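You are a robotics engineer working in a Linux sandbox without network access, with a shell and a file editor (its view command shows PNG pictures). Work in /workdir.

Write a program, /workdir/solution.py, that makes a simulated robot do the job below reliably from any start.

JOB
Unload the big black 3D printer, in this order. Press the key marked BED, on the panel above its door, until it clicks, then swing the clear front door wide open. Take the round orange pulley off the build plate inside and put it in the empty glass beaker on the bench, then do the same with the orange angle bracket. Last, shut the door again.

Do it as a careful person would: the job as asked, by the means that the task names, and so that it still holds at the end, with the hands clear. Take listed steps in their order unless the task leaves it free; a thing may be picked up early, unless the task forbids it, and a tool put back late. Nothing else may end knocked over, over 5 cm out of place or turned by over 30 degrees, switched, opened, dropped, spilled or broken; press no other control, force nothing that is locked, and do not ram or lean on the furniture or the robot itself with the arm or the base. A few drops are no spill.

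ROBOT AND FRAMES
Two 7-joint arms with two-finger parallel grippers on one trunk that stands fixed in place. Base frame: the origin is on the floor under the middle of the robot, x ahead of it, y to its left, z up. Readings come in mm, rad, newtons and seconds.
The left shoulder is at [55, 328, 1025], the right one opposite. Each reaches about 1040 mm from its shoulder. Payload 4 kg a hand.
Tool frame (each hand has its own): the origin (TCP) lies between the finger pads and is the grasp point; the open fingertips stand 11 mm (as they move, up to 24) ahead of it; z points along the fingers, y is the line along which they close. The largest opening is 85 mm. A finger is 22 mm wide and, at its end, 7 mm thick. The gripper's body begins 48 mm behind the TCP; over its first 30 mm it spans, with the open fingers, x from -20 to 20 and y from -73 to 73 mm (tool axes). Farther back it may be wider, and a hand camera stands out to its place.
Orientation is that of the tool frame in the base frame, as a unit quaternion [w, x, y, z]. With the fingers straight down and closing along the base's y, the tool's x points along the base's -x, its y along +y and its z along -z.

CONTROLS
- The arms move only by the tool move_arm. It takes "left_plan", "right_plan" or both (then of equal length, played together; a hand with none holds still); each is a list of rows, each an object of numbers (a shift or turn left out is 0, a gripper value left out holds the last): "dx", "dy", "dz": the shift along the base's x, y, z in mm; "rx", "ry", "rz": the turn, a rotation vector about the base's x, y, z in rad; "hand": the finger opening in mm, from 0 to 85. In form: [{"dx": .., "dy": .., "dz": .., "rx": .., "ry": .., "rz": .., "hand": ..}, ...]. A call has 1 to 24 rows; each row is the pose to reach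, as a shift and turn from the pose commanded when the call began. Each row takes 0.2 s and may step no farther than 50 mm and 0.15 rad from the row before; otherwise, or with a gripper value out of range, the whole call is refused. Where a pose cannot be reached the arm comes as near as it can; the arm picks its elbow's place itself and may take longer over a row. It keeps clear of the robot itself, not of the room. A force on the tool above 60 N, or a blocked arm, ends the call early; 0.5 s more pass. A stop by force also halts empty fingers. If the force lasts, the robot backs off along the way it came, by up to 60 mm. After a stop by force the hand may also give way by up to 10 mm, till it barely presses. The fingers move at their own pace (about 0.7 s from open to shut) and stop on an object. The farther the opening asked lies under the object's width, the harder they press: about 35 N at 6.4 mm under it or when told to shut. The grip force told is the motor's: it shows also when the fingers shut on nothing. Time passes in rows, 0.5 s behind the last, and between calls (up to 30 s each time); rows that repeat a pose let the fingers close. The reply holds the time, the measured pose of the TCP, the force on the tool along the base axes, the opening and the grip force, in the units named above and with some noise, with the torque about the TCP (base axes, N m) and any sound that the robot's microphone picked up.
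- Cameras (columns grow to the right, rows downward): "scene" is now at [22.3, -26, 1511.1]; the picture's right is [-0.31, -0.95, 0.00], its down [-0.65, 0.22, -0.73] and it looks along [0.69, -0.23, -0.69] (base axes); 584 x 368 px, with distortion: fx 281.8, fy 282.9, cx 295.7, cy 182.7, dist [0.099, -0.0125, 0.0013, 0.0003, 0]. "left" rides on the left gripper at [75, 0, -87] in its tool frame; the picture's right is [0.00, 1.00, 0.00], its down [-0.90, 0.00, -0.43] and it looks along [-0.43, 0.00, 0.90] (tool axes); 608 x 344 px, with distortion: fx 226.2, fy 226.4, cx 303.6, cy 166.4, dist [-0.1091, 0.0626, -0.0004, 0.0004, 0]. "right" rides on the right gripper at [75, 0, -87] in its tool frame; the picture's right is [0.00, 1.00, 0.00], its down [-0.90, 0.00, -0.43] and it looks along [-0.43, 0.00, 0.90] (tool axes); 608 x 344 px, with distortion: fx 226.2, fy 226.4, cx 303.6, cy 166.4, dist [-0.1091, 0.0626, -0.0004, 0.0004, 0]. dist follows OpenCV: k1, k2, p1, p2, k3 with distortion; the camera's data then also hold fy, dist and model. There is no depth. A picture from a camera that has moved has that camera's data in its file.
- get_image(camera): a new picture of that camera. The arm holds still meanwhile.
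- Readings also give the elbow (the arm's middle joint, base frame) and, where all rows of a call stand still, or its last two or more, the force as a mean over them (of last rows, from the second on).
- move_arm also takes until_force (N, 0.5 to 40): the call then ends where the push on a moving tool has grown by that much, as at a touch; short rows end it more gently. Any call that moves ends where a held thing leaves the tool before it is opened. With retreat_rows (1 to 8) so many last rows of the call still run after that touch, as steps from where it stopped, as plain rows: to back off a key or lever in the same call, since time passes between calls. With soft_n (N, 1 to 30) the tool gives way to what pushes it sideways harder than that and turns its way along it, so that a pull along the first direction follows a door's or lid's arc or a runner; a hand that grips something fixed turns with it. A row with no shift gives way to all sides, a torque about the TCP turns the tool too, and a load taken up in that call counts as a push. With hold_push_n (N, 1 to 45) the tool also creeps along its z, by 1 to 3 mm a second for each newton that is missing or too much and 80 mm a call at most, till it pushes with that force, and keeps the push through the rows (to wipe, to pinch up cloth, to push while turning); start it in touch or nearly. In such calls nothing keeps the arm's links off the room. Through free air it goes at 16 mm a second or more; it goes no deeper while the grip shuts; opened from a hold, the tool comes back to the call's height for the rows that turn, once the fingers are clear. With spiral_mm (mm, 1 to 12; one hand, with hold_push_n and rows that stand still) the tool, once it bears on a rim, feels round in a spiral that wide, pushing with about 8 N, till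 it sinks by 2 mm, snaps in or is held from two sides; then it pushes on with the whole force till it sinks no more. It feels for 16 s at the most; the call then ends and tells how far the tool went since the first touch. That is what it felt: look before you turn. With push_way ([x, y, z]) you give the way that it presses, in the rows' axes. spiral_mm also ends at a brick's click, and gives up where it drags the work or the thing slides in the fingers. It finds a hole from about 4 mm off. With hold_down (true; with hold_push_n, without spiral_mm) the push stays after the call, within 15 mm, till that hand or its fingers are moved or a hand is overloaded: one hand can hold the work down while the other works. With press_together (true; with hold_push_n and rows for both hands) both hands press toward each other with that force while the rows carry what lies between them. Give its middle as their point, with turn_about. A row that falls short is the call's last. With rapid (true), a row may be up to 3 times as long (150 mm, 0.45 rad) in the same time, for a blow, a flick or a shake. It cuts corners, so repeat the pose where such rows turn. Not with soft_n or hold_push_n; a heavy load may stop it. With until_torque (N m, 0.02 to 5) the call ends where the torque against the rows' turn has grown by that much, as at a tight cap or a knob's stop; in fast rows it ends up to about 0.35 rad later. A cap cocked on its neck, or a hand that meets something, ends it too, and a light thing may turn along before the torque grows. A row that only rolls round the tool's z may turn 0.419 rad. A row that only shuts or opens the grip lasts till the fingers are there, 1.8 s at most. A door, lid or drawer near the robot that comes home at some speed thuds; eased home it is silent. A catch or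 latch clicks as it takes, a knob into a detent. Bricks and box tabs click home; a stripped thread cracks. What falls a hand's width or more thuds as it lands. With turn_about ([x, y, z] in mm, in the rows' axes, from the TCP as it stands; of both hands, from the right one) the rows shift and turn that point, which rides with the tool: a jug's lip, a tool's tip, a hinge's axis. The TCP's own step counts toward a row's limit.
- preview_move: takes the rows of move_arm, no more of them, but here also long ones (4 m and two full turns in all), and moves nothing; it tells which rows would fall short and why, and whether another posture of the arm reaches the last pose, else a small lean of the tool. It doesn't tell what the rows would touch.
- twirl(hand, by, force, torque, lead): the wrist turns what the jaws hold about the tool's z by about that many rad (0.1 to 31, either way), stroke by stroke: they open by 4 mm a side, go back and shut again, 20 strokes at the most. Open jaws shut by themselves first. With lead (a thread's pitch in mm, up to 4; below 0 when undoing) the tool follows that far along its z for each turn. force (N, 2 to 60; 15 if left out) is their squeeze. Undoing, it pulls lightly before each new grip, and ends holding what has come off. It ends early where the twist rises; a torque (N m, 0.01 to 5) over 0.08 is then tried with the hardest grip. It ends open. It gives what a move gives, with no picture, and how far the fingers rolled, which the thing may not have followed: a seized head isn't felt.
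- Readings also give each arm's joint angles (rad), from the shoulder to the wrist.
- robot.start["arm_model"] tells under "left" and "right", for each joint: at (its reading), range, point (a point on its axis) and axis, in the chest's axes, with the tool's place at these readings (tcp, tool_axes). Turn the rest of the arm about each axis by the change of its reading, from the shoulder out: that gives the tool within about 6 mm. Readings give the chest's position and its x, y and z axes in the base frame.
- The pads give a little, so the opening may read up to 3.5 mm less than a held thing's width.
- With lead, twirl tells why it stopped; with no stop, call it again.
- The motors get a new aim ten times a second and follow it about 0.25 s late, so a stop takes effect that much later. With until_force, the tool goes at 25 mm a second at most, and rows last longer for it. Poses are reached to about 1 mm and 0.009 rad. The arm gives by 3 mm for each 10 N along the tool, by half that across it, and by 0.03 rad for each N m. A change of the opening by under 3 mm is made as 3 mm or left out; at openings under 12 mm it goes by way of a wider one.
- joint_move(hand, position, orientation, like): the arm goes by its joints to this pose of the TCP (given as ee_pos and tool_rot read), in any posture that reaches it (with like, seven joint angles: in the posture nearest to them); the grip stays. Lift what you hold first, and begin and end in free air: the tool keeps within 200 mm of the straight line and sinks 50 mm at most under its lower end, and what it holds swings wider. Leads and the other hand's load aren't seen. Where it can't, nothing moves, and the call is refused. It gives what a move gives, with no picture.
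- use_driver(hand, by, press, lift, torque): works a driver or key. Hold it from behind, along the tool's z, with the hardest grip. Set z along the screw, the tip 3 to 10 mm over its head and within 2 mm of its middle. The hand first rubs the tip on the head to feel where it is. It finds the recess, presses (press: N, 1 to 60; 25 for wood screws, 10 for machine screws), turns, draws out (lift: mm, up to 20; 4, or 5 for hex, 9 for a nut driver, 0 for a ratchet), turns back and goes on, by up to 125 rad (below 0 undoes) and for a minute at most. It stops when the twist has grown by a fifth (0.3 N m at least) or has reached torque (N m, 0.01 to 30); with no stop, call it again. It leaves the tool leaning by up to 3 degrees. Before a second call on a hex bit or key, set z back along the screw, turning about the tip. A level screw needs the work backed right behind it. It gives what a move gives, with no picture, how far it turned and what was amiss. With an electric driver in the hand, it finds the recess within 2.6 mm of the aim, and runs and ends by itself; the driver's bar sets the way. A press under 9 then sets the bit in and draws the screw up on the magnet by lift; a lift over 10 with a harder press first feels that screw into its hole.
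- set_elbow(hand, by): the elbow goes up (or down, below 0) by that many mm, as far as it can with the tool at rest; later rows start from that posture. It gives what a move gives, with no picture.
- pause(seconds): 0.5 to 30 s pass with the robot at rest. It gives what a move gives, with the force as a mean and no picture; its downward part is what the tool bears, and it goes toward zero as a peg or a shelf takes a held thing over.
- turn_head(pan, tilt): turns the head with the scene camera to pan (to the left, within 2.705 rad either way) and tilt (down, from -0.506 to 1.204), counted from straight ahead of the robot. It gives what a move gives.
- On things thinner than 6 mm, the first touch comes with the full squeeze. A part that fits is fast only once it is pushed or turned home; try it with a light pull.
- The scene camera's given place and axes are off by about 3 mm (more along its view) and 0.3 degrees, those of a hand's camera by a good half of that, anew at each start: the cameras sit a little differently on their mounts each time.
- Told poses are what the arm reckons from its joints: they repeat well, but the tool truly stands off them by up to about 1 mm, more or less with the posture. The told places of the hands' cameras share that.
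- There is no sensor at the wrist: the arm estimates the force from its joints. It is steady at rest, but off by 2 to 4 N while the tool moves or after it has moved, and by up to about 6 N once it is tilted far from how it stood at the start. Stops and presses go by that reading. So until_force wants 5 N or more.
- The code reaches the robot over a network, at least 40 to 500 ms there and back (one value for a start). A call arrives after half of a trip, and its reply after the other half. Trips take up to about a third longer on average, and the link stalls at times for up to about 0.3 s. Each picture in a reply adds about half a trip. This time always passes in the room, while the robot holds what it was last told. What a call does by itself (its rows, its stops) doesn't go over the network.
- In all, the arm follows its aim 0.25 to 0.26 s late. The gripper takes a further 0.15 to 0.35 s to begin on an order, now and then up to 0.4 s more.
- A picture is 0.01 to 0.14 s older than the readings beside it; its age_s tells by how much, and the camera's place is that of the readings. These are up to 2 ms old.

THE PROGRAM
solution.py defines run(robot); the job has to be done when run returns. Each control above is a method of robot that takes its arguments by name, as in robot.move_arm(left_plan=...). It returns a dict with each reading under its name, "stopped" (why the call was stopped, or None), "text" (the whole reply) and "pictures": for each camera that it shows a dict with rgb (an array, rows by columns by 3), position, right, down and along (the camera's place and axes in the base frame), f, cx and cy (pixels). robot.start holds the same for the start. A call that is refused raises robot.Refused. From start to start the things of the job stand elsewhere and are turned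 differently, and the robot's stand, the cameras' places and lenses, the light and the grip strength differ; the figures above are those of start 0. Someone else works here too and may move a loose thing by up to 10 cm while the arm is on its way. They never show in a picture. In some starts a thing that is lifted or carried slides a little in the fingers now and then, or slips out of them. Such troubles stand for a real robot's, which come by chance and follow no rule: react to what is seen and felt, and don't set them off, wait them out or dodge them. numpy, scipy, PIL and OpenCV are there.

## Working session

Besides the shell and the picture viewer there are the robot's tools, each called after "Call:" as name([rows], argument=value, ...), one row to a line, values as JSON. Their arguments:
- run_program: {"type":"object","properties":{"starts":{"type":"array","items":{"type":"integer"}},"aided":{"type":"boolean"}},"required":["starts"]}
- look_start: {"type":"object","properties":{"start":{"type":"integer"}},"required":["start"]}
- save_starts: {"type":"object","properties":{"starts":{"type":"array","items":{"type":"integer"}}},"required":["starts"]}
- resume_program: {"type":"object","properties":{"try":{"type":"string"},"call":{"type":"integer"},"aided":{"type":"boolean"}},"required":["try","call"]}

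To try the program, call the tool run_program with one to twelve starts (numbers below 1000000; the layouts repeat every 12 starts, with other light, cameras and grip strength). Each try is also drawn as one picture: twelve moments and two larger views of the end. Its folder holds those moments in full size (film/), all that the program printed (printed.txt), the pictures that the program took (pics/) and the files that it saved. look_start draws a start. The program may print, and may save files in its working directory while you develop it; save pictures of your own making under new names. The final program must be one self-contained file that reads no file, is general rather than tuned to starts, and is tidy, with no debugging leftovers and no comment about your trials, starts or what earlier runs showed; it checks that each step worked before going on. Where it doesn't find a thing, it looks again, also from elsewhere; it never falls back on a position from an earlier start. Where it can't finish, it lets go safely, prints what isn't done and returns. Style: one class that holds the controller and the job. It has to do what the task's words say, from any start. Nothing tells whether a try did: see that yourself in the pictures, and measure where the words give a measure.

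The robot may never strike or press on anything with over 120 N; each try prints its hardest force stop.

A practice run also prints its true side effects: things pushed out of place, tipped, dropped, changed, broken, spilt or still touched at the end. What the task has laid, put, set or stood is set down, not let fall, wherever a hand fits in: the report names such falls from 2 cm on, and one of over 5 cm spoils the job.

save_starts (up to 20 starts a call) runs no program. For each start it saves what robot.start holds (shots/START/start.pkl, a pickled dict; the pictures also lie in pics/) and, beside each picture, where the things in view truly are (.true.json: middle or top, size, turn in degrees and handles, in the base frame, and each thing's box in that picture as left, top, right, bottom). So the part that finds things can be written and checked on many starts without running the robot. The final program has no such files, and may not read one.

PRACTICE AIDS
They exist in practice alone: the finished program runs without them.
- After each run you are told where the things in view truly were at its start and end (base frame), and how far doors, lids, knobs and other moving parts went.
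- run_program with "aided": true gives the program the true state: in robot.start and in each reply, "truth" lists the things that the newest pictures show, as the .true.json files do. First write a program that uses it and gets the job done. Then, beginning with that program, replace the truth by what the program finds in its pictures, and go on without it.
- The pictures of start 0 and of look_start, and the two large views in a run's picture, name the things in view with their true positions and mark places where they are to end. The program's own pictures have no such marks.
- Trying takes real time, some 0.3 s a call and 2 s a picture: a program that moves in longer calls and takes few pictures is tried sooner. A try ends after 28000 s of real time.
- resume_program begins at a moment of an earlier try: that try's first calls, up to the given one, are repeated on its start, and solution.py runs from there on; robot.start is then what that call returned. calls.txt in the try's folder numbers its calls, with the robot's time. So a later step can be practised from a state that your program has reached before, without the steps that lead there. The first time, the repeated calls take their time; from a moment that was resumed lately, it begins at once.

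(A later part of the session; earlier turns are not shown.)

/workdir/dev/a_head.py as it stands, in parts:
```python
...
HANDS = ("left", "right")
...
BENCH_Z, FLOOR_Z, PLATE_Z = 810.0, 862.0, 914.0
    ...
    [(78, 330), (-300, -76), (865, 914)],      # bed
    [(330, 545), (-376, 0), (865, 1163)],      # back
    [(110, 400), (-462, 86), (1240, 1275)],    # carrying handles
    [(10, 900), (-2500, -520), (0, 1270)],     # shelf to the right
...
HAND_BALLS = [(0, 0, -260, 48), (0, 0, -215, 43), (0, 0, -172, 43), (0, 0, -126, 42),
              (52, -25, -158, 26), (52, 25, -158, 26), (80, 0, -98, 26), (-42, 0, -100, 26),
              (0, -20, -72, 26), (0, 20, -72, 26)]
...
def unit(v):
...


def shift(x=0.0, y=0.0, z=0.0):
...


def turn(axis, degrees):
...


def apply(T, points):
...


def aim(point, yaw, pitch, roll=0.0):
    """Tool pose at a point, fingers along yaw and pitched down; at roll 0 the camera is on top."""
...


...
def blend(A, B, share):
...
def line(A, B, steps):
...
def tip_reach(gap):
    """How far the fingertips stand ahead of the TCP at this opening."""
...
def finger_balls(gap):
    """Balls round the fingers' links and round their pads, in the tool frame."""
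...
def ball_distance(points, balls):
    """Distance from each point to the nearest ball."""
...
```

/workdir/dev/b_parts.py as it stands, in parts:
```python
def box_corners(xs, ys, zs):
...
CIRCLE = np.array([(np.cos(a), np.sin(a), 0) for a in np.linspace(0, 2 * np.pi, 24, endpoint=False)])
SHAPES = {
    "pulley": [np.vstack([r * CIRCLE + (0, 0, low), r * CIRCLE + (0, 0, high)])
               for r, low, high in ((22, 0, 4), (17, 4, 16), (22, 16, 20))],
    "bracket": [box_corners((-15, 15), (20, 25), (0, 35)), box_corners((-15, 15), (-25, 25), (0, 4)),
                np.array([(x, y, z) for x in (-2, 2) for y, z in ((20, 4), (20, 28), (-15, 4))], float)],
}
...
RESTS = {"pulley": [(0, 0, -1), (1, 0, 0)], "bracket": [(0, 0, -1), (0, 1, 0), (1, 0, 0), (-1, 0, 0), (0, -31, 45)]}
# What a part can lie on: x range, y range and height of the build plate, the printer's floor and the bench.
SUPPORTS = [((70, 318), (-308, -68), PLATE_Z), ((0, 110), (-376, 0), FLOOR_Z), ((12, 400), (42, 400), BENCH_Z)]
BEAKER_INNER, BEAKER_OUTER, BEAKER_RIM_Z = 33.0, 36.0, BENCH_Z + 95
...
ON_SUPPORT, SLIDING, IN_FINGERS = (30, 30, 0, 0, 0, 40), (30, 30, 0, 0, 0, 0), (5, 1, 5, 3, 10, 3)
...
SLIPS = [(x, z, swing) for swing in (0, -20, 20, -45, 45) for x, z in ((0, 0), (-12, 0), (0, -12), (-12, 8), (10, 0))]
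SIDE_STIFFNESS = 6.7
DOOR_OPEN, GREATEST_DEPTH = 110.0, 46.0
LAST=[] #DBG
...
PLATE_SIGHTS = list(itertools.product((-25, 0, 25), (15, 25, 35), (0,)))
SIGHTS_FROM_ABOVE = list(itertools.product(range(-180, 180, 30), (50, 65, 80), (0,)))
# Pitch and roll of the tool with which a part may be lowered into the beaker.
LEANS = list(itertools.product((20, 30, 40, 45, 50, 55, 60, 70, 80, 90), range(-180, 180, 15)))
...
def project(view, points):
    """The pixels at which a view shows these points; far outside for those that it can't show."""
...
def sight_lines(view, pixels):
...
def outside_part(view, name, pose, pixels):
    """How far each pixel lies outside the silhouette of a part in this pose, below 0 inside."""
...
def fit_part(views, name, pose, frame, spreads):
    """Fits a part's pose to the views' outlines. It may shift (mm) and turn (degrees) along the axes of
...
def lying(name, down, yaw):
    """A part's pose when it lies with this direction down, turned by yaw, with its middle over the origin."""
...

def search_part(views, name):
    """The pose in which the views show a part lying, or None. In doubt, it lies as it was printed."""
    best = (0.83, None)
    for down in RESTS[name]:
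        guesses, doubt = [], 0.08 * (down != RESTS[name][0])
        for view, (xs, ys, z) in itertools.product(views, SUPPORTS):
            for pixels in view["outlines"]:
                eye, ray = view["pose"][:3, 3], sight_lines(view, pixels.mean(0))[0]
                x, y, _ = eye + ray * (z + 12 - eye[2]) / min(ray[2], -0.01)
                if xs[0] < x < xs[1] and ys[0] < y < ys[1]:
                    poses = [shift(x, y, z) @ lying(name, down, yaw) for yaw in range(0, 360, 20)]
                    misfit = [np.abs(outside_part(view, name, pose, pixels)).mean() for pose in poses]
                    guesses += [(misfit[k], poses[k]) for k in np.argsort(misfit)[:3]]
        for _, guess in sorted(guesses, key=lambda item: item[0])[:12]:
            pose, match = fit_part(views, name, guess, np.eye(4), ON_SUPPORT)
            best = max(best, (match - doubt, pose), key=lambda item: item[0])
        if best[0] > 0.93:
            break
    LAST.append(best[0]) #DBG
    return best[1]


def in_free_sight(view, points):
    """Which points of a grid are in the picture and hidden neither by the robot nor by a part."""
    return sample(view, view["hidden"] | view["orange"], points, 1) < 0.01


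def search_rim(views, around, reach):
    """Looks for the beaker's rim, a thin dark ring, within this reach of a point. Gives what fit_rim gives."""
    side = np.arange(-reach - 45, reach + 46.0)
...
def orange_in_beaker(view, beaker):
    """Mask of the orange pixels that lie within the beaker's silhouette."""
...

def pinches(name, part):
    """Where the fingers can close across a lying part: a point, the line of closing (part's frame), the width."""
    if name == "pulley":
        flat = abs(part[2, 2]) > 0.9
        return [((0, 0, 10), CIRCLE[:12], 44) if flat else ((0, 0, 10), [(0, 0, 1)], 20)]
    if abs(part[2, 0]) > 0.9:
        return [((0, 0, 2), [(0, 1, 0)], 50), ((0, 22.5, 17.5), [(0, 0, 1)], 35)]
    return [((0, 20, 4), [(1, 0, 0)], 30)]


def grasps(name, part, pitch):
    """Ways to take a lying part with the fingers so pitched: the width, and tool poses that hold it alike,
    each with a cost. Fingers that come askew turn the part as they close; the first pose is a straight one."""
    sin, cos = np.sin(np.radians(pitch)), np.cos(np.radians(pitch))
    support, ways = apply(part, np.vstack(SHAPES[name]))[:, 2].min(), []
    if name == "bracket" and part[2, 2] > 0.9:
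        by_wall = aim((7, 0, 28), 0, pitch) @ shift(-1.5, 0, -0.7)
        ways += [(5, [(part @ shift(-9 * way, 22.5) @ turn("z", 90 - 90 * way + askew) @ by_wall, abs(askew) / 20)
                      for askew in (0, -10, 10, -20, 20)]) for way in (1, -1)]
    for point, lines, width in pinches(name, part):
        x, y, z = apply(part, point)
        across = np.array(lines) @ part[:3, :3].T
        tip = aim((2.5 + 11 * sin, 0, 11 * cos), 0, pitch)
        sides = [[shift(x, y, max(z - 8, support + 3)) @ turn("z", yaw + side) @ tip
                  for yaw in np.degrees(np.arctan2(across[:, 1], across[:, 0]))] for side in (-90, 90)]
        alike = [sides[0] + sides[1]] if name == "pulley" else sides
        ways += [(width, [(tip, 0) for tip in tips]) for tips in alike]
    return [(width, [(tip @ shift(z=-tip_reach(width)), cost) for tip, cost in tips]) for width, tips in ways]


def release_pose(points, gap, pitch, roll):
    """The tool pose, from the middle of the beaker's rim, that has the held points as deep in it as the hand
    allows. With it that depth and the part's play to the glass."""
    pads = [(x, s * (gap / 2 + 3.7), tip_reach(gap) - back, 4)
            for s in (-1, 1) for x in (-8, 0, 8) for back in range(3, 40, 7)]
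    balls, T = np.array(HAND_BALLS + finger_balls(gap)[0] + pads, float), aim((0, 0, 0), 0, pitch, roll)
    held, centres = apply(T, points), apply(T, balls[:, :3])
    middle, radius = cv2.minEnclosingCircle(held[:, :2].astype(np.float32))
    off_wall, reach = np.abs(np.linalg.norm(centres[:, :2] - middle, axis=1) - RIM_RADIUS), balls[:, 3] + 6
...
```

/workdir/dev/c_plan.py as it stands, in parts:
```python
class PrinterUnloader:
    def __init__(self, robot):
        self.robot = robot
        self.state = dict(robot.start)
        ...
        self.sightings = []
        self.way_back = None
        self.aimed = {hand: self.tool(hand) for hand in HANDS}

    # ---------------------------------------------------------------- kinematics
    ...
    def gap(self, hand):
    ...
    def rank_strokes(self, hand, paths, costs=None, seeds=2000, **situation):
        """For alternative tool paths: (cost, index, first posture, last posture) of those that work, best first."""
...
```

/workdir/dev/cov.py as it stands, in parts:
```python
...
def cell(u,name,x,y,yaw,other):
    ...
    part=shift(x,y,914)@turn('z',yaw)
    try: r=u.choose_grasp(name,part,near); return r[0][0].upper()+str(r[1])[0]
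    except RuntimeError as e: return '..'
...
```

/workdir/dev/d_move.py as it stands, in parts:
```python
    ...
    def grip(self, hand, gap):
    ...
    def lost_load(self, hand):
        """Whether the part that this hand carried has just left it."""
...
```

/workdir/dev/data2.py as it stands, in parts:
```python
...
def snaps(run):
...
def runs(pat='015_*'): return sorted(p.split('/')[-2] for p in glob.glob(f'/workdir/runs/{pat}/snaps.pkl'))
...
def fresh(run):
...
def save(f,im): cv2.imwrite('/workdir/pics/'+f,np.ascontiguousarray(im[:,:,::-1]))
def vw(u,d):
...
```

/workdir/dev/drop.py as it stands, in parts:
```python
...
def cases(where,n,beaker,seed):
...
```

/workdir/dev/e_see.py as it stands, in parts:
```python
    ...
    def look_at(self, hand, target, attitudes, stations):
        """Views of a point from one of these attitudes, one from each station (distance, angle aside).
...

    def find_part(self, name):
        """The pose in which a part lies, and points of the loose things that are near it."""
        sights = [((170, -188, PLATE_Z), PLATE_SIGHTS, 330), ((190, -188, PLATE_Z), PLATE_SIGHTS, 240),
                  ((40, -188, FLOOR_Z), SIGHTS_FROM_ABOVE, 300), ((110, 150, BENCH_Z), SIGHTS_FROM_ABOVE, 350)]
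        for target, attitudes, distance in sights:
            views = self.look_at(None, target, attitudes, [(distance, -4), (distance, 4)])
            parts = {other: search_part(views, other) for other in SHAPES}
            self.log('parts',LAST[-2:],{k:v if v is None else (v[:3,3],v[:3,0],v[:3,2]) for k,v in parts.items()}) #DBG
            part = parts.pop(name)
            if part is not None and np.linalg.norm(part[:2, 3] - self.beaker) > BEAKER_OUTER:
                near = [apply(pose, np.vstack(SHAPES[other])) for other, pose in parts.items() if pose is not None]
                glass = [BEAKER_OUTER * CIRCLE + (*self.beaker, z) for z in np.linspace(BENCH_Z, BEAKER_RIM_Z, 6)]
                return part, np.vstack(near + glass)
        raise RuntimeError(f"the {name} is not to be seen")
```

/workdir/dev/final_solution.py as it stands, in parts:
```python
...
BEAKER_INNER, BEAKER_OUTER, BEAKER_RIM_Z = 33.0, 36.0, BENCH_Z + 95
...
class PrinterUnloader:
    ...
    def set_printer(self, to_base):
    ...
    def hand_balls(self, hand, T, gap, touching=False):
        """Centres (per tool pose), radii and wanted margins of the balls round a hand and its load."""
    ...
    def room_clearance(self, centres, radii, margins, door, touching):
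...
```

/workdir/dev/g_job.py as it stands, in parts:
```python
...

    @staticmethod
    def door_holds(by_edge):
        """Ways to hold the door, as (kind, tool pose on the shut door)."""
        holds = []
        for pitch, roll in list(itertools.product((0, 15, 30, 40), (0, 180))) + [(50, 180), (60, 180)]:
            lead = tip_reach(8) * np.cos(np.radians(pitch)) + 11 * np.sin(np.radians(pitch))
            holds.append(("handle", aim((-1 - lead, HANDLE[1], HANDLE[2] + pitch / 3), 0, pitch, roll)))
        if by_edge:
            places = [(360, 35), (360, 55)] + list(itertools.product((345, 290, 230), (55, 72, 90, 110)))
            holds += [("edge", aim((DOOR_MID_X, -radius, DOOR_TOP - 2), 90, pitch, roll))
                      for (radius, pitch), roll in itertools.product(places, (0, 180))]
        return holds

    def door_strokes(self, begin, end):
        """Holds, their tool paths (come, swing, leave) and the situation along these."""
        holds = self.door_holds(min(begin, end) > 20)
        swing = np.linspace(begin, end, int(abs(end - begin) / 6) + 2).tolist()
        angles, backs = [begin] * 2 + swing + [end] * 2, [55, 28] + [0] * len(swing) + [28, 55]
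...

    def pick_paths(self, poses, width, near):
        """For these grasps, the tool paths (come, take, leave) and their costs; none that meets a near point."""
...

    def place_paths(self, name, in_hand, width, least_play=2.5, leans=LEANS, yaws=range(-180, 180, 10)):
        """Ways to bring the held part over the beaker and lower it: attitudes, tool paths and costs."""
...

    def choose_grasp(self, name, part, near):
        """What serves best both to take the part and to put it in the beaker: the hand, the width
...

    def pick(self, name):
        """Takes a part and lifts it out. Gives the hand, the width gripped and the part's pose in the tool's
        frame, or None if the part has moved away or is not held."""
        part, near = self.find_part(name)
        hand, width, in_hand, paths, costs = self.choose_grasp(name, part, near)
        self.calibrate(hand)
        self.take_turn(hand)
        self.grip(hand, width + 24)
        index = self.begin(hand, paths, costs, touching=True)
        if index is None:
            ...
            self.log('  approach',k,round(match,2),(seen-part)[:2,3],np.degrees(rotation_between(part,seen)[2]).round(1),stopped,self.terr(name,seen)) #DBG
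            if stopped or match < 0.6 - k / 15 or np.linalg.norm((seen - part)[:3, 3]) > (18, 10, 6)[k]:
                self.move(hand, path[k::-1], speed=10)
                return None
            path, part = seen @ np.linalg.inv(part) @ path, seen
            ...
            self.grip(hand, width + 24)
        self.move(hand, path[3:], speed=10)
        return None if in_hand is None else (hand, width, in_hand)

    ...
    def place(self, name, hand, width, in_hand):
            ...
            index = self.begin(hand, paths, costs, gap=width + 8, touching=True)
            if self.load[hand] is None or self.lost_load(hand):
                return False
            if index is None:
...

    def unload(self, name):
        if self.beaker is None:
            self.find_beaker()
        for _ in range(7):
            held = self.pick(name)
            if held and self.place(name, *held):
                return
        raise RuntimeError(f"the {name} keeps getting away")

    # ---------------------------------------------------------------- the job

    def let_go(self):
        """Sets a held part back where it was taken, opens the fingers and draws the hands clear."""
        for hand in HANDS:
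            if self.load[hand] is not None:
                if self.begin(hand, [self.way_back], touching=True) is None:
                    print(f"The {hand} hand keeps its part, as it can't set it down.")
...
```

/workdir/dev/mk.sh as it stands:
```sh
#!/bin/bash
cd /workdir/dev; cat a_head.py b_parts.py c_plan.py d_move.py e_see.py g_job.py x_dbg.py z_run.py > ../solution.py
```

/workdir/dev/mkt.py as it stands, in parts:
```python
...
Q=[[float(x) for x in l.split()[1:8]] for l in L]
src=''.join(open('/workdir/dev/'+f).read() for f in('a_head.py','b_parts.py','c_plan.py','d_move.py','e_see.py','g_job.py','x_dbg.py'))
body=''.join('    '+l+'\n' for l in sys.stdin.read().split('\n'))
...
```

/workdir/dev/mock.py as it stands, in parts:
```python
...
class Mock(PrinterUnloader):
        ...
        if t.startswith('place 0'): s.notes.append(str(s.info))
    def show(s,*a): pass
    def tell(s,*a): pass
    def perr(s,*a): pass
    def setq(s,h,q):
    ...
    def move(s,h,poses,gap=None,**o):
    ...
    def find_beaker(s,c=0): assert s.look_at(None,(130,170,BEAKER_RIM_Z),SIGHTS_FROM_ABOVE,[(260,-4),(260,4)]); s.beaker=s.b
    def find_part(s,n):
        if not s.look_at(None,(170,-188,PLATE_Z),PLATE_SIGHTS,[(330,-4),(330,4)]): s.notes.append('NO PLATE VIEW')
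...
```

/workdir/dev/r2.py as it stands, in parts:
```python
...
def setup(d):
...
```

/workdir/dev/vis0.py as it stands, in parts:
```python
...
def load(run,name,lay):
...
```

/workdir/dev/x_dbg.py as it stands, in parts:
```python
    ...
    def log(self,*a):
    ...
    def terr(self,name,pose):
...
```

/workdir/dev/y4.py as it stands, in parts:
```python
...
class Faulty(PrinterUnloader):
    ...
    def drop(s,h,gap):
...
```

```bash
cd /workdir/dev; mkdir -p v47; cp a_head.py b_parts.py c_plan.py d_move.py e_see.py g_job.py v47/
python3 - <<'E'
s=open('b_parts.py').read()
a=s.index('def pinches('); b=s.index('def release_pose(')
s=s[:a]+'''def pinches(name, part):
    """Where the fingers can close across a lying part: a point, the lines of closing (part's frame), the width."""
    if name == "pulley":
        by_rim = ((0, 0, 10), [way for way in CIRCLE[:12] if abs(part[2, :3] @ way) < 0.14], 44)
        return [by_rim] if abs(part[2, 2]) > 0.9 else [by_rim, ((0, 0, 10), [(0, 0, 1)], 20)]
    if abs(part[2, 0]) > 0.9:
        return [((0, 0, 2), [(0, 1, 0)], 50), ((0, 22.5, 17.5), [(0, 0, 1)], 35)]
    return [((0, 20, 4), [(1, 0, 0)], 30)]


def grasps(name, part, pitch, askews):
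    """Ways to take a lying part with the fingers so pitched: the width, the part's pose in the tool's frame,
    and tool poses that hold it so, each with a cost. Fingers that come askew turn the part as they close."""
    sin, cos = np.sin(np.radians(pitch)), np.cos(np.radians(pitch))
    support, ways = apply(part, np.vstack(SHAPES[name]))[:, 2].min(), []
    for edge, width in BRACKET_EDGES if name == "bracket" else ():
        tip = aim((7, 0, -7), 0, pitch) @ shift(-1.5, 0, -0.7) if pitch < 45 else aim((6 - 11 * sin, 0, -20), 0, pitch)
        if (part @ edge)[2, 2] > 0.9:
            ways += [(width, part @ edge @ turn("z", side) @ shift(-9), tip, askews) for side in (0, 180)]
    for point, lines, width in pinches(name, part):
        (x, y, z), across = apply(part, point), part[:3, :3] @ lines[0]
        pivot = shift(x, y, max(z - 8, support + 3)) @ turn("z", np.degrees(np.arctan2(across[1], across[0])))
        tip = aim((2.5 + 11 * sin, 0, 11 * cos), 0, pitch)
        if len(lines) == 12:
            ways.append((width, pivot, tip, None))
        else:
            ways += [(width, pivot @ turn("z", side), tip, askews) for side in (-90, 90)]
    found = []
    for width, pivot, tip, turns in ways:
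        tool = tip @ shift(z=-tip_reach(width))
        poses = [(pivot @ turn("z", a) @ tool, abs(a) / 20 if turns else 0) for a in turns or range(0, 360, 15)]
        found.append((width, np.linalg.inv(pivot @ tool) @ part, poses))
    return found


'''+s[b:]
s=s.replace('''# What a part can lie on:''','''# The free edges of the bracket's two legs, as frames with x along the edge and z outward, and their thickness.
BRACKET_EDGES = [(shift(0, 22.5, 35), 5), (shift(0, -25, 2) @ turn("x", 90), 4)]
# What a part can lie on:''')
open('b_parts.py','w').write(s)

s=open('g_job.py').read()
a=s.index('    def pick_paths('); b=s.index('    def place_paths(')
s=s[:a]+'''    @staticmethod
    def pick_paths(poses, opening, near):
        """For these grasps, the tool paths (come, take, leave) and their costs; none that meets a near point."""
        paths, costs, balls = [], [], np.array(HAND_BALLS + sum(finger_balls(opening), []), float)
        for grasp, cost in poses:
            if grasp[2, 3] > PLATE_Z + 8:
                ahead, stations = unit(grasp[:3, 2] * (1, 1, 0)), ON_PLATE_STATIONS
            else:
                ahead, stations = grasp[:3, 2], OFF_PLATE_STATIONS
            path = [shift(*((0, 0, up) - back * ahead)) @ grasp for back, up in stations]
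            room = min(ball_distance(apply(np.linalg.inv(T), near), balls).min() for T in path + line(*path[1:3], 3))
            if room > -4:
                paths.append(path)
                costs.append(cost + max(14 - room, 0) / 8)
        return paths, costs

'''+s[b:]
a=s.index('    def choose_grasp('); b=s.index('    def pick(self')
s=s[:a]+'''    def grasp_options(self, name, part, near, askews, spare, least_play):
        """Grasps that serve both to take the part and to put it in the beaker: the cost, the hand, the width
        gripped, the opening to come with, the part's pose in the tool's frame, the tool paths and their costs."""
        situation = {"touching": True, "partner_parked": True}
        for pitch in (25, 29, 34, 40) if part[2, 3] > PLATE_Z - 5 else (20, 35, 50, 62, 75, 88):
            for (width, in_hand, poses), hand in itertools.product(grasps(name, part, pitch, askews), HANDS):
                opening = min(width + spare, 85)
                paths, costs = self.pick_paths(poses, opening, near)
                for pick in self.rank_strokes(hand, paths, costs, 800, gap=opening, **situation)[:1]:
                    _, ways, way_costs = self.place_paths(name, in_hand, width, least_play)
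                    for place in self.rank_strokes(hand, ways, way_costs, gap=width + 8, **situation)[:1]:
                        self.log('  carrier',name,hand,pitch,width,spare,round(pick[0],2),round(place[0],2)) #DBG
                        yield pick[0] + place[0], hand, width, opening, in_hand, paths, costs

    def choose_grasp(self, name, part, near):
        """The best of the grasp options; where there is none, with more askew fingers and less play."""
        for limits in GRASP_LIMITS:
            options = list(self.grasp_options(name, part, near, *limits))
            if options:
                return min(options, key=lambda option: option[0])[1:]
        raise RuntimeError(f"no arm reaches both the {name} and the beaker")

'''+s[b:]
s=s.replace("hand, width, in_hand, paths, costs = self.choose_grasp","hand, width, opening, in_hand, paths, costs = self.choose_grasp")
s=s.replace('''        self.grip(hand, width + 24)
        index =''','''        self.grip(hand, opening)
        index =''').replace("            self.grip(hand, width + 24)\n","            self.grip(hand, opening)\n")
open('g_job.py','w').write(s)
s=open('b_parts.py').read()
s=s.replace('''# Pitch and roll of the tool with''','''# Stations of the tool as it comes to a part and leaves with it: how far back and how far up from the grasp.
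ON_PLATE_STATIONS = ((70, 24), (35, 18), (0, 0), (0, 34), (35, 32), (70, 30))
OFF_PLATE_STATIONS = ((110, 20), (50, 8), (0, 0), (0, 12), (50, 22), (110, 32))
# Ever bolder grasps: degrees by which the fingers may come askew, their spare opening, least play in the beaker.
GRASP_LIMITS = [((0, -10, 10, -20, 20), 24, 2.5), ((0, -10, 10, -20, 20), 14, 0.7), ((-30, 30, -42, 42), 44, 0.7)]
# Pitch and roll of the tool with''')
open('b_parts.py','w').write(s)
E
export OMP_NUM_THREADS=1 OPENBLAS_NUM_THREADS=1; (timeout 560 python3 drop.py F 10 0 1 3 6 9 11 > F.txt 2>&1) & timeout 560 python3 drop.py B 10 0 1 2 3 6 7 9 10 11 > B.txt 2>&1; wait; cat F.txt B.txt | cut -c1-200
```

```text
F 0 35 s b1:R4 p0:R44 b2:R50 p0:R44 b4:R30 p1:R44 b0:R5 b1:R4 b4:R30 b2:R35
F 1 58 s b4:L30 b3:L50 b1:L4 b0:L5 b2:L50 b2:L35 b0:L5 b3:L50 p0:L44 b3:L35
F 3 80 s b1:L30 b2:L35 b1:L4 p1:L20 b3:L50 p0:L44 p0:L44 b4:L30 p0:L44 b2:L50
F 6 74 s b1:R30 b0:R30 p0:R44 p1:R44 p0:R44 p1:L44 b1:R4 b3:R50 p0:R44 p0:R44
F 9 64 s p0:L44 b2:L35 b3:L35 b4:L30 b4:noPLACE p0:L44 p1:L20 b3:L50 b3:L50 b3:L35
F 11 56 s b2:L50 b2:L50 p0:L44 p0:L44 b1:L4 b1:L4 p0:L44 b3:L35 b0:L30 p0:L44
F {'ok': 59, 'noPLACE': 1}
B 0 43 s b1:noPICK p0:L44 b2:noPICK p0:noPICK b4:noPICK p1:L44 b4:noPICK b2:noPICK b3:L50 b4:L30
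B 1 32 s b4:noPICK b2:noPICK b0:noPICK b3:noPICK b0:L5 p1:noPICK b3:noPICK p1:noPICK b2:noPICK b1:noPICK
B 2 33 s b1:L4 b2:noPICK p0:noPICK b4:noPICK p0:noPICK b2:noPICK p0:noPICK b3:L35 b1:noPICK b2:noPICK
B 3 39 s b1:noPICK b2:noPICK p1:noPICK p0:L44 p0:L44 p0:L44 b2:noPICK b1:noPICK b3:noPICK b0:L5
B 6 41 s b1:L4 b0:L5 p0:L44 p0:R44 p1:noPICK p0:noPICK b4:L30 b4:L30 p1:L44 b3:R50
B 7 29 s b4:L30 b0:noPICK b0:noPICK p0:noPICK b2:L50 b2:noPICK b4:L30 b3:L50 p0:L44 b0:noPICK
B 9 25 s b4:noPICK b4:noPICK p0:noPICK p1:L44 b3:noPICK b3:noPICK b0:noPICK p0:noPICK b1:L4 b2:L35
B 10 25 s p0:L44 b1:L4 b3:L50 b2:L35 b4:noPICK p1:L44 b2:L50 b2:L50 b3:L50 b3:noPICK
B 11 27 s b2:noPICK b2:L50 p0:L44 b1:L4 p0:noPICK b3:noPICK p0:noPICK b0:L5 b3:L35 b2:L50
B {'noPICK': 49, 'ok': 41}
```

```bash
cd /workdir/dev; cat > drop2.py <<'E'
src=open('/workdir/dev/drop.py').read().split("where=sys.argv")[0]; exec(src)
for lay in map(int,sys.argv[1:]):
    u=setup(lay); print('layout',lay,u.beaker)
    near=np.vstack([BEAKER_OUTER*CIRCLE+(*u.beaker,z) for z in np.linspace(BENCH_Z,BEAKER_RIM_Z,6)])
    for name,k,T in cases('B',10,u.beaker,lay):
        n=np.zeros(4,int)
        for askews,spare,_ in GRASP_LIMITS:
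          for pitch in (20, 35, 50, 62, 75, 88):
            for width,ih,poses in grasps(name,T,pitch,askews):
                o=min(width+spare,85); paths,costs=u.pick_paths(poses,o,near); n[0]+=len(poses); n[1]+=len(paths)
                if paths:
                    P=np.array(paths); ok=np.ones(len(P),bool)
                    for j in range(6): ok&=u.room_clearance(*u.hand_balls('left',P[:,j],o,True),110,True).min(1)>=0
                    n[2]+=ok.sum()
                    if ok.any() and n[3]==0: n[3]+=sum(len(u.rank_strokes(h,P[ok],None,800,gap=o,touching=True,partner_parked=True)) for h in HANDS)
        c=apply(T,np.vstack(SHAPES[name])).mean(0)[:2]
        if n[3]==0: print(' ',name[0],k,c.round(),'d',round(np.linalg.norm(c-u.beaker)),n)
E
export OMP_NUM_THREADS=1 OPENBLAS_NUM_THREADS=1; python3 drop2.py 0 1 2 > F.txt 2>&1 & python3 drop2.py 3 9 11 > B.txt 2>&1; wait; cat F.txt B.txt | cut -c1-200
```

```text
layout 0 [102. 150.]
  b 1 [153. 194.] d 68 [336 150  10   0]
  b 2 [155. 135.] d 55 [336  96  16   0]
  p 0 [176. 159.] d 74 [432 195  39   0]
  b 4 [151. 127.] d 54 [168  35  10   0]
  b 4 [220. 148.] d 118 [168 118  62   0]
  b 2 [217.  90.] d 130 [336 282   6   0]
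layout 1 [114. 141.]
  b 4 [196. 140.] d 82 [168  71   2   0]
  b 2 [188. 103.] d 84 [336 177  10   0]
  b 0 [88. 71.] d 74 [336 159   0   0]
  b 3 [223.  96.] d 118 [336 273  15   0]
  p 1 [171.  92.] d 75 [336 170   7   0]
  b 3 [223. 138.] d 109 [336 262  50   0]
  p 1 [199. 136.] d 85 [336 194  31   0]
  b 2 [230. 115.] d 119 [336 260  27   0]
  b 1 [162. 173.] d 58 [336 126  28   0]
layout 2 [ 98. 139.]
  b 2 [197. 155.] d 100 [336 211  49   0]
  p 0 [169. 164.] d 76 [432 197  33   0]
  b 4 [196.  89.] d 110 [168 132   1   0]
  p 0 [137.  71.] d 78 [432 210   0   0]
  b 2 [223.  80.] d 138 [336 285   4   0]
  p 0 [224.  77.] d 140 [432 381   9   0]
  b 1 [219. 112.] d 124 [336 272  41   0]
  b 2 [225. 116.] d 129 [336 280  40   0]
layout 3 [121. 157.]
  b 1 [128.  97.] d 60 [336 123   1   0]
  b 2 [221. 118.] d 108 [336 220  28   0]
  p 1 [217. 105.] d 109 [336 254  16   0]
  b 2 [138. 105.] d 55 [336 105   0   0]
  b 1 [149.  88.] d 75 [336 159   3   0]
  b 3 [207.  79.] d 116 [336 237   5   0]
layout 9 [122. 151.]
  b 4 [190. 103.] d 83 [168 106   0   0]
  b 4 [188.  83.] d 94 [168 107   2   0]
  p 0 [ 68. 200.] d 73 [432 195  42   0]
  b 3 [46. 91.] d 97 [336 221  22   0]
  b 3 [170.  77.] d 89 [336 193   1   0]
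  b 0 [169.  95.] d 74 [336 152   1   0]
  p 0 [ 57. 224.] d 98 [432 253  34   0]
layout 11 [117. 139.]
  b 2 [49. 92.] d 83 [336 174  17   0]
  p 0 [ 40. 213.] d 107 [432 291  66   0]
  b 3 [ 40. 207.] d 102 [336 207  74   0]
  p 0 [43. 81.] d 94 [432 245  18   0]
```

```bash
cd /workdir/dev; python3 - <<'E'
s=open('b_parts.py').read()
a=s.index('def search_part('); b=s.index('def in_free_sight(')
s=s[:a]+'''def search_part(views, name):
    """How well the views show a part lying, and its pose. In doubt, it lies as it was printed."""
    fits = [(0.0, 0.0, None)]
    for down in RESTS[name]:
        guesses = []
        for view, (xs, ys, z) in itertools.product(views, SUPPORTS):
            for pixels in view["outlines"]:
                eye, ray = view["pose"][:3, 3], sight_lines(view, pixels.mean(0))[0]
                x, y, _ = eye + ray * (z + 12 - eye[2]) / min(ray[2], -0.01)
                if xs[0] < x < xs[1] and ys[0] < y < ys[1]:
                    poses = [shift(x, y, z) @ lying(name, down, yaw) for yaw in range(0, 360, 20)]
                    misfit = [np.abs(outside_part(view, name, pose, pixels)).mean() for pose in poses]
                    guesses += [(misfit[k], poses[k]) for k in np.argsort(misfit)[:3]]
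        for _, guess in sorted(guesses, key=lambda item: item[0])[:12]:
            pose, match = fit_part(views, name, guess, np.eye(4), ON_SUPPORT)
            fits.append((match - 0.04 * (down != RESTS[name][0]), match, pose))
        LAST.append(round(max([f[1] for f in fits[-min(12,len(guesses)):]] if guesses else [0]),2)) #DBG
        if max(fit[0] for fit in fits) > 0.95:
            break
    return max(fits, key=lambda fit: fit[0])[1:]


def without_part(view, name, pose):
    """The view without those outlines that a part in this pose accounts for."""
    rest = [pixels[outside_part(view, name, pose, pixels) > 3] for pixels in view["outlines"]]
    return {**view, "outlines": [pixels for pixels in rest if len(pixels) > 15]}


'''+s[b:]
open('b_parts.py','w').write(s)
E
cat > r3.py <<'E'
exec(open('data2.py').read())
def setup(u,d):
    u.set_printer(d['to_base']); u.mounts=d['mounts']; u.door=d['door']; u.beaker=d['beaker']; return vw(u,d)
for run in runs(sys.argv[1]):
    S=snaps(run); u=fresh(run); F=[d for d in S if 'find_part' in d['tag']]; out=[]
    for a,b in zip(F[::2],F[1::2]):
        V=[setup(u,a),setup(u,b)]
        for n in SHAPES:
            LAST.clear(); m,p=search_part(V,n); out.append(n[0]+'/'.join('%.0f'%(100*x) for x in LAST))
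        if len(out)==2 and p is not None:
            m2,p2=search_part(V,'pulley'); LAST.clear(); search_part([without_part(v,'pulley',p2) for v in V],'pulley'); out.append('[b-as-p %s]'%max(LAST))
            LAST.clear(); search_part([without_part(v,'bracket',p) for v in V],'bracket'); out.append('[p-as-b %s]'%max(LAST))
        out.append('|')
    L=[d for d in S if 'landed' in d['tag']]
    for d in (L[1],L[-1]) if len(L)>3 else ():
        v=setup(u,d); out.append('L%d:%.2f'%(orange_in_beaker(v,u.beaker).sum(),search_part([v],'pulley')[0]))
    print(run[-3:],' '.join(out),flush=True)
E
export OMP_NUM_THREADS=1 OPENBLAS_NUM_THREADS=1; python3 r3.py '045_*' > F.txt 2>&1 & python3 r3.py '046_*' > B.txt 2>&1; wait; cat F.txt B.txt | cut -c1-200
cat > r4.py <<'E'
exec(open('data2.py').read())
run='048_start167'; S=snaps(run); u=fresh(run)
def setup(d):
    u.set_printer(d['to_base']); u.mounts=d['mounts']; u.door=d['door']; u.beaker=d['beaker']; return vw(u,d)
ims=[]
for d in (S[-3],S[-8]):
    v=setup(d); im=cv2.resize((255*v['rgb']).astype('uint8'),None,fx=5,fy=5)
    for box,c in (([(58,76),(-210,-166),(905,922)],(255,0,0)),([(78, 330), (-300, -76), (865, 914)],(0,255,0))):
        C=box_corners(*box); P=((project(v,C)+.5)*5).astype(int)
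        for i in range(8):
            for j in range(i):
                if (C[i]!=C[j]).sum()==1: cv2.line(im,tuple(P[i].tolist()),tuple(P[j].tolist()),c,1)
    x,y=(project(v,(65,-188,910))*5).astype(int); ims.append(im[max(y-150,0):max(y-150,0)+300,x-500:x+500])
save('a.png',np.vstack(ims))
E
python3 r4.py
```

```text
132 p100 b99 [b-as-p 0.63] [p-as-b 0.81] | p64/61 b99 | L1297:0.93 L1378:0.84
133 p99 b99 [b-as-p 0.59] [p-as-b 0.81] | p59/60 b99 | L849:1.00 L2008:0.81
134 p100 b99 [b-as-p 0.61] [p-as-b 0.83] | p58/59 b99 | L1528:0.96 L1533:0.88
135 p99 b98 [b-as-p 0.61] [p-as-b 0.84] | p64/64 b99 | L1316:1.00 L1488:0.87
136 p100 b99 [b-as-p 0.65] [p-as-b 0.83] | p59/64 b99 | L814:0.97 L1453:0.88
137 p100 b99 [b-as-p 0.59] [p-as-b 0.84] | p58/59 b98 | p59/59 b99 | L1391:1.00 L1672:0.91
138 p100 b100 [b-as-p 0.65] [p-as-b 0.82] | p63/63 b99 | L1232:1.00 L1330:0.88
139 p100 b97 [b-as-p 0.61] [p-as-b 0.84] | p59/63 b99 | L1293:1.00 L1428:0.86
140 p100 b98 [b-as-p 0.62] [p-as-b 0.84] | p65/64 b100 | L1393:1.00 L1644:0.90
141 p100 b99 [b-as-p 0.6] [p-as-b 0.83] | p60/63 b99 | L1384:0.99 L1369:0.86
142 p96 b87/88/78/74/83 [b-as-p 0.56] [p-as-b 0.81] | p53/55 b78/64/75/72/58 | p56/61 b94/72/83/78/59 | p54/55 b78/64/76/72/58 | p57/61 b94/72/81/79/58 | p55/56 b79/65/76/72/58 | p56/60 b93/73/83/79/6
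143 p100 b97 [b-as-p 0.64] [p-as-b 0.84] | p59/60 b99 | L1126:0.98 L1475:0.87
144 p100 b100 [b-as-p 0.63] [p-as-b 0.81] | p65/61 b99 | L1267:1.00 L1272:0.86
145 p99 b94/85/89/81/84 [b-as-p 0.64] [p-as-b 0.85] | p58/65 b95 | L828:0.98 L1883:0.82
146 p99 b97 [b-as-p 0.62] [p-as-b 0.83] | p57/63 b93/74/89/79/63 | L1575:0.90 L1725:0.88
147 p100 b99 [b-as-p 0.63] [p-as-b 0.83] | p68/65 b100 | L1297:1.00 L1714:0.88
148 p99 b95 [b-as-p 0.64] [p-as-b 0.83] | p61/63 b99 | L1519:0.91 L1333:0.86
149 p100 b99 [b-as-p 0.62] [p-as-b 0.84] | p67/62 b99 | L1458:0.99 L1683:0.90
150 p100 b99 [b-as-p 0.65] [p-as-b 0.8] | p61/62 b98 | L1352:1.00 L1523:0.90
151 p100 b98 [b-as-p 0.61] [p-as-b 0.82] | p58/62 b98 | L1355:1.00 L1455:0.88
152 p100 b99 [b-as-p 0.63] [p-as-b 0.84] | p64/64 b100 | L1371:1.00 L1464:0.89
153 p100 b100 [b-as-p 0.66] [p-as-b 0.83] | p61/62 b100 | L813:0.99 L1419:0.78
154 p99 b97 [b-as-p 0.59] [p-as-b 0.83] | p57/60 b96 | L854:0.97 L1499:0.82
155 p100 b99 [b-as-p 0.61] [p-as-b 0.84] | p100 b98 | p59/64 b98 | L1371:1.00 L1393:0.79
```

View /workdir/pics/a.png

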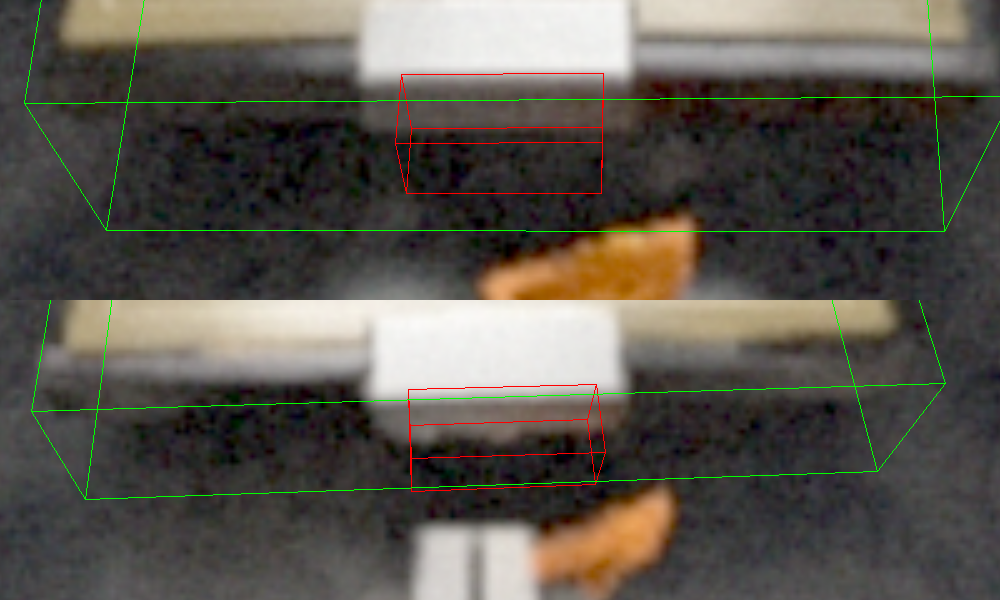

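```bash
cd /workdir/dev; python3 - <<'E'
s=open('a_head.py').read()
s=s.replace('''    [(330, 545), (-376, 0), (865, 1163)],      # back
''','''    [(69, 95), (-218, -158), (908, 926)],      # the build plate's tab
    [(330, 545), (-376, 0), (865, 1163)],      # back
''')
open('a_head.py','w').write(s)

s=open('b_parts.py').read()
a=s.index('def without_part('); b=s.index('def in_free_sight(')
s=s[:a]+'''def search_parts(views):
    """The same for both parts, by name. The bracket is sought in the outlines that the pulley leaves over."""
    match, pulley = search_part(views, "pulley")
    if match > LEAST_MATCH:
        rests = [[p[outside_part(view, "pulley", pulley, p) > 3] for p in view["outlines"]] for view in views]
        views = [{**view, "outlines": [p for p in rest if len(p) > 15]} for view, rest in zip(views, rests)]
    return {"pulley": (match, pulley), "bracket": search_part(views, "bracket")}


'''+s[b:]
s=s.replace("SIDE_STIFFNESS = 6.7\n","LEAST_MATCH, SURE_MATCH = 0.8, 0.92\nSIDE_STIFFNESS = 6.7\n")
s=s.replace('''# Stations of the tool as it comes''','''# Where parts are looked for, from which attitudes and how far off: the plate, the printer's floor, the bench.
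PART_SIGHTS = [((170, -188, PLATE_Z), PLATE_SIGHTS, 330), ((190, -188, PLATE_Z), PLATE_SIGHTS, 240),
               ((40, -188, FLOOR_Z), SIGHTS_FROM_ABOVE, 300), ((130, 150, BENCH_Z), SIGHTS_FROM_ABOVE, 350),
               ((110, 260, BENCH_Z), SIGHTS_FROM_ABOVE, 300)]
# Stations of the tool as it comes''')
a=s.index('def pinches('); b=s.index('def release_pose(')
s=s[:a]+'''def on_plate(part):
    return part[2, 3] > PLATE_Z - 5


def pinches(name, part):
    """Where the fingers can close across a lying part: a point, the line of closing (part's frame), the width."""
    if name == "pulley":
        across_rim = ((0, 0, 10), CIRCLE[np.abs(CIRCLE @ part[2, :3]).argmin()], 44)
        return [across_rim] if abs(part[2, 2]) > 0.9 else [across_rim, ((0, 0, 10), (0, 0, 1), 20)]
    if abs(part[2, 0]) > 0.9:
        return [((0, 0, 2), (0, 1, 0), 50), ((0, 22.5, 17.5), (0, 0, 1), 35)]
    return [((0, 20, 4), (1, 0, 0), 30)]


def grasps(name, part, pitch, askews):
    """Ways to take a lying part with the fingers so pitched: the width, the part's pose in the tool's frame,
    and tool poses that hold it so, each with a cost. Fingers that come askew turn the part as they close."""
    def way(width, pivot, tip, turns):
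        tool = tip @ shift(z=-tip_reach(width))
        return width, np.linalg.inv(pivot @ tool) @ part, [(pivot @ turn("z", a) @ tool, cost) for a, cost in turns]

    sin, cos = np.sin(np.radians(pitch)), np.cos(np.radians(pitch))
    support, turns = apply(part, np.vstack(SHAPES[name]))[:, 2].min(), [(a, abs(a) / 20) for a in askews]
    by_edge = aim((7, 0, -7), 0, pitch) @ shift(-1.5, 0, -0.7) if pitch < 45 else aim((6 - 11 * sin, 0, -20), 0, pitch)
    ways = [way(width, part @ edge @ turn("z", side) @ shift(-9), by_edge, turns) for side in (0, 180)
            for edge, width in BRACKET_EDGES if name == "bracket" and (part @ edge)[2, 2] > 0.9]
    for point, closing, width in pinches(name, part):
        (x, y, z), across = apply(part, point), part[:3, :3] @ closing
        pivot = shift(x, y, max(z - 8, support + 3)) @ turn("z", np.degrees(np.arctan2(across[1], across[0])))
        tip = aim((2.5 + 11 * sin, 0, 11 * cos), 0, pitch)
        if name == "pulley" and abs(part[2, 2]) > 0.9:
            ways.append(way(width, pivot, tip, [(a, 0) for a in range(0, 360, 15)]))
        else:
            ways += [way(width, pivot @ turn("z", side), tip, turns) for side in (-90, 90)]
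    return ways


'''+s[b:]
open('b_parts.py','w').write(s)

s=open('e_see.py').read()
a=s.index('    def find_part(')
s=s[:a]+'''    def find_part(self, name):
        """The pose in which a part lies and points of the loose things that are near it, or None.
        What is seen doubtfully is looked at again from close by."""
        for target, attitudes, distance in PART_SIGHTS:
            parts = search_parts(self.look_at(None, target, attitudes, [(distance, -4), (distance, 4)]))
            match, part = parts.pop(name)
            self.log('parts',name,target,LAST[-7:],round(match,2),'' if part is None else (part[:3,3],part[2,:3],self.terr(name,part))); LAST.clear() #DBG
            if 0.7 < match < SURE_MATCH:
                attitudes = PLATE_SIGHTS if on_plate(part) else SIGHTS_FROM_ABOVE
                views = self.look_at(None, part[:3, 3], attitudes, [(220, -12), (220, 12)])
                match, part = search_parts(views)[name] if views else (match, part)
                self.log(' closer',len(views),LAST[-7:],round(match,2),'' if part is None else (part[:3,3],part[2,:3],self.terr(name,part))); LAST.clear() #DBG
            if match > LEAST_MATCH and np.linalg.norm(part[:2, 3] - self.beaker) > BEAKER_INNER:
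                near = [apply(pose, np.vstack(SHAPES[other])) for other, (m, pose) in parts.items() if m > LEAST_MATCH]
                glass = [BEAKER_OUTER * CIRCLE + (*self.beaker, z) for z in np.linspace(BENCH_Z, BEAKER_RIM_Z, 6)]
                return part, np.vstack(near + glass)
        return None

    def lies_in_beaker(self, name):
        """Whether the beaker shows orange: any for the pulley, and more than a pulley for the bracket."""
        self.find_beaker()
        views = self.look_at(None, (*self.beaker, BENCH_Z + 40), SIGHTS_FROM_ABOVE, [(240, -14), (240, 14)])
        filled = min((orange_in_beaker(view, self.beaker).sum() for view in views), default=0) > 200
        self.log('  in beaker?',[orange_in_beaker(view, self.beaker).sum() for view in views],search_part(views, "pulley")[0]) #DBG
        return filled and (name == "pulley" or search_part(views, "pulley")[0] < 0.88)

'''
open('e_see.py','w').write(s)

s=open('c_plan.py').read()
s=s.replace("        self.way_back = None\n","        self.way_back = None\n        self.snagged = []\n")
open('c_plan.py','w').write(s)

s=open('g_job.py').read()
s=s.replace('''    @staticmethod
    def pick_paths(poses, opening, near):''','''    def pick_paths(self, poses, opening, near):''')
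s=s.replace('''                costs.append(cost + max(14 - room, 0) / 8)
''','''                snags = sum(np.linalg.norm((grasp - T)[:3] * (1, 1, 1, 0.02)) < 0.5 for T in self.snagged)
                costs.append(cost + max(14 - room, 0) / 8 + 2 * snags)
''')
s=s.replace("if part[2, 3] > PLATE_Z - 5 else","if on_plate(part) else")
s=s.replace('''    def pick(self, name):''','''    def pick(self, name, part, near):''').replace('''        part, near = self.find_part(name)
''','')
s=s.replace('''(18, 10, 6)[k]:
''','''(18, 10, 6)[k]:
                self.snagged += [path[2]] if stopped else []
''')
s=s.replace('''        self.move(hand, path[3:], speed=10)
        return None if in_hand is None else (hand, width, in_hand)''','''        self.sabotage(name,hand,path,in_hand) #DBG
        self.move(hand, path[3:], speed=10)
        return None if in_hand is None or self.lost_load(hand) else (hand, width, in_hand)''')
s=s.replace('''            if self.load[hand] is None or self.lost_load(hand):
''','''            self.sabotage(name,hand,None,in_hand) #DBG
            if self.load[hand] is None or self.lost_load(hand):
''')
a=s.index('    def unload('); b=s.index('    # ---------------------------------------------------------------- the job')
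s=s[:a]+'''    def unload(self, name):
        """Brings a part into the beaker, taking it up again from wherever it has got to."""
        if self.beaker is None:
            self.find_beaker()
        for _ in range(8):
            found = self.find_part(name)
            if found is None:
                if self.lies_in_beaker(name):
                    return
                raise RuntimeError(f"the {name} is not to be seen")
            held = self.pick(name, *found)
            if held and self.place(name, *held):
                return
        raise RuntimeError(f"the {name} keeps getting away")

'''+s[b:]
open('g_job.py','w').write(s)

s=open('x_dbg.py').read()
s=s.replace('''LAY={''','''    drops=None
    def sabotage(self,name,hand,path,in_hand):
        if not DROP or in_hand is None or self.load[hand] is None: return
        if self.drops is None:
            self.r2=np.random.default_rng(int(np.asarray(self.robot.start['pictures']['scene']['rgb']).sum()))
            self.drops={n:self.r2.choice(list(DROP[n])) for n in SHAPES}
        k=self.drops[name]
        if k=='W' and path is not None:
            f=self.r2.uniform(.3,1); self.move(hand,[blend(path[3],path[5],f)],speed=10)
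        elif k=='B' and path is None: f=0
        else: return
        self.drops[name]='-'; self.grip(hand,self.gap(hand)+14); self.grip(hand,0); self.show(hand,'DROPPED %s %s %.2f'%(name,k,f))
DROP={'pulley':'W--','bracket':'WWWB'}
LAY={''')
open('x_dbg.py','w').write(s)
s=open('mock.py').read()
s=s.replace("    def show(s,*a): pass\n","    def show(s,*a): pass\n    def sabotage(s,*a): pass\n")
open('mock.py','w').write(s)
E
sed -i 's/return r\[0\]\[0\].upper()+str(r\[1\])\[0\]/return r[0][0].upper()+str(r[1])[0]/' cov.py
grep -n 'def terr' -A3 x_dbg.py | cut -c1-330; ./mk.sh; awk 'length>120 && !/#DBG/' a_head.py b_parts.py c_plan.py d_move.py e_see.py g_job.py
export OMP_NUM_THREADS=1 OPENBLAS_NUM_THREADS=1; (timeout 560 python3 drop.py P 8 0 1 3 6 11 > F.txt 2>&1) & timeout 560 python3 mock.py 0 1 2 3 6 7 9 10 11 > B.txt 2>&1; wait; cat F.txt B.txt | cut -c1-230
```

```text
19:    def terr(self,name,pose):
20-        t=getattr(self,'seen',{}).get('printed '+name)
21-        return '' if t is None else 'err %s tilt %s/%.0f'%((apply(pose,(0,0,10 if name=='pulley' else 17.5))-apply(self.to_room,t['centre'])).round(1),t['tilt'],np.degrees(np.arccos(np.clip(pose[2,2],-1,1))))
22-    def berr(self,m):
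P 0 40 s b1:R4 p0:R44 b2:R50 p0:R44 b4:R30 p1:R44 b0:R5 b1:R4
P 1 36 s b4:L30 b3:L50 b1:L4 b0:L5 b2:L35 b2:L35 b0:L30 b3:L50
P 3 88 s b1:L30 b2:L35 b1:L4 p1:L44 b3:L50 p0:L44 p0:L44 b4:L30
P 6 60 s b1:R30 b0:R30 p0:R44 p1:R44 p0:R44 p1:R44 b1:R30 b3:R50
P 11 62 s b2:L50 b2:L50 p0:L44 p0:L44 b1:L4 b1:L4 p0:L44 b3:L35
P {'ok': 40}
== 0 ((531, -207), 0) 85 hops 43 s sw>55: 2 max 57 56 [(right,25),(right,70),(right,110.0)]|right|((55,0),0,1,8.9)|right|((40,60),-20,46,5.7)|[(right,25),(right,0.0)]
== 1 ((731, 143), 0) 88 hops 53 s sw>55: 0 max 52 52 [(left,25),(right,70),(left,110.0)]|left|((55,0),0,1,8.9)|left|((20,60),-20,42,10.1)|[(left,70),(right,25),(left,0.0)]
== 2 ((681, 93), 0) 129 hops 66 s sw>55: 1 max 60 60 [(left,25),(right,70),(left,110.0)]|left|((60,0),0,2,8.8)|left|((30,60),-40,46,7.4)|[(left,70),(right,25),(left,0.0)]
== 3 ((631, 143), 0) 99 hops 47 s sw>55: 0 max 53 47 [(left,25),(right,70),(left,110.0)]|left|((55,0),10,1,8.9)|left|((30,60),-10,46,7.4)|[(left,70),(right,25),(left,0.0)]
== 6 ((522, 158), 45) 117 hops 46 s sw>55: 0 max 49 54 [(right,25),(left,55),(left,110.0)]|right|((55,0),0,1,8.9)|right|((40,60),-20,46,5.3)|[(right,55),(left,25),(right,0.0)]
== 7 ((581, 93), 0) 94 hops 53 s sw>55: 0 max 53 51 [(left,25),(right,70),(left,110.0)]|left|((60,0),0,2,8.8)|left|((30,60),-50,46,7.4)|[(left,70),(right,40),(right,0.0)]
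== 9 ((486, 264), 45) 103 hops 49 s sw>55: 0 max 49 55 [(left,40),(left,110.0)]|left|((55,0),10,1,8.9)|left|((50,30),10,42,3.3)|[(right,55),(right,0.0)]
== 10 ((486, 194), 45) 119 hops 58 s sw>55: 0 max 54 43 [(right,25),(left,55),(left,110.0)]|left|((60,0),0,2,8.8)|right|((45,60),-10,46,4.3)|[(left,55),(right,0.0)]
== 11 ((416, 264), 45) 89 hops 57 s sw>55: 0 max 53 47 [(left,25),(left,110.0)]|left|((60,0),10,2,8.8)|left|((55,30),-170,40,2.9)|[(left,25),(left,0.0)]
```

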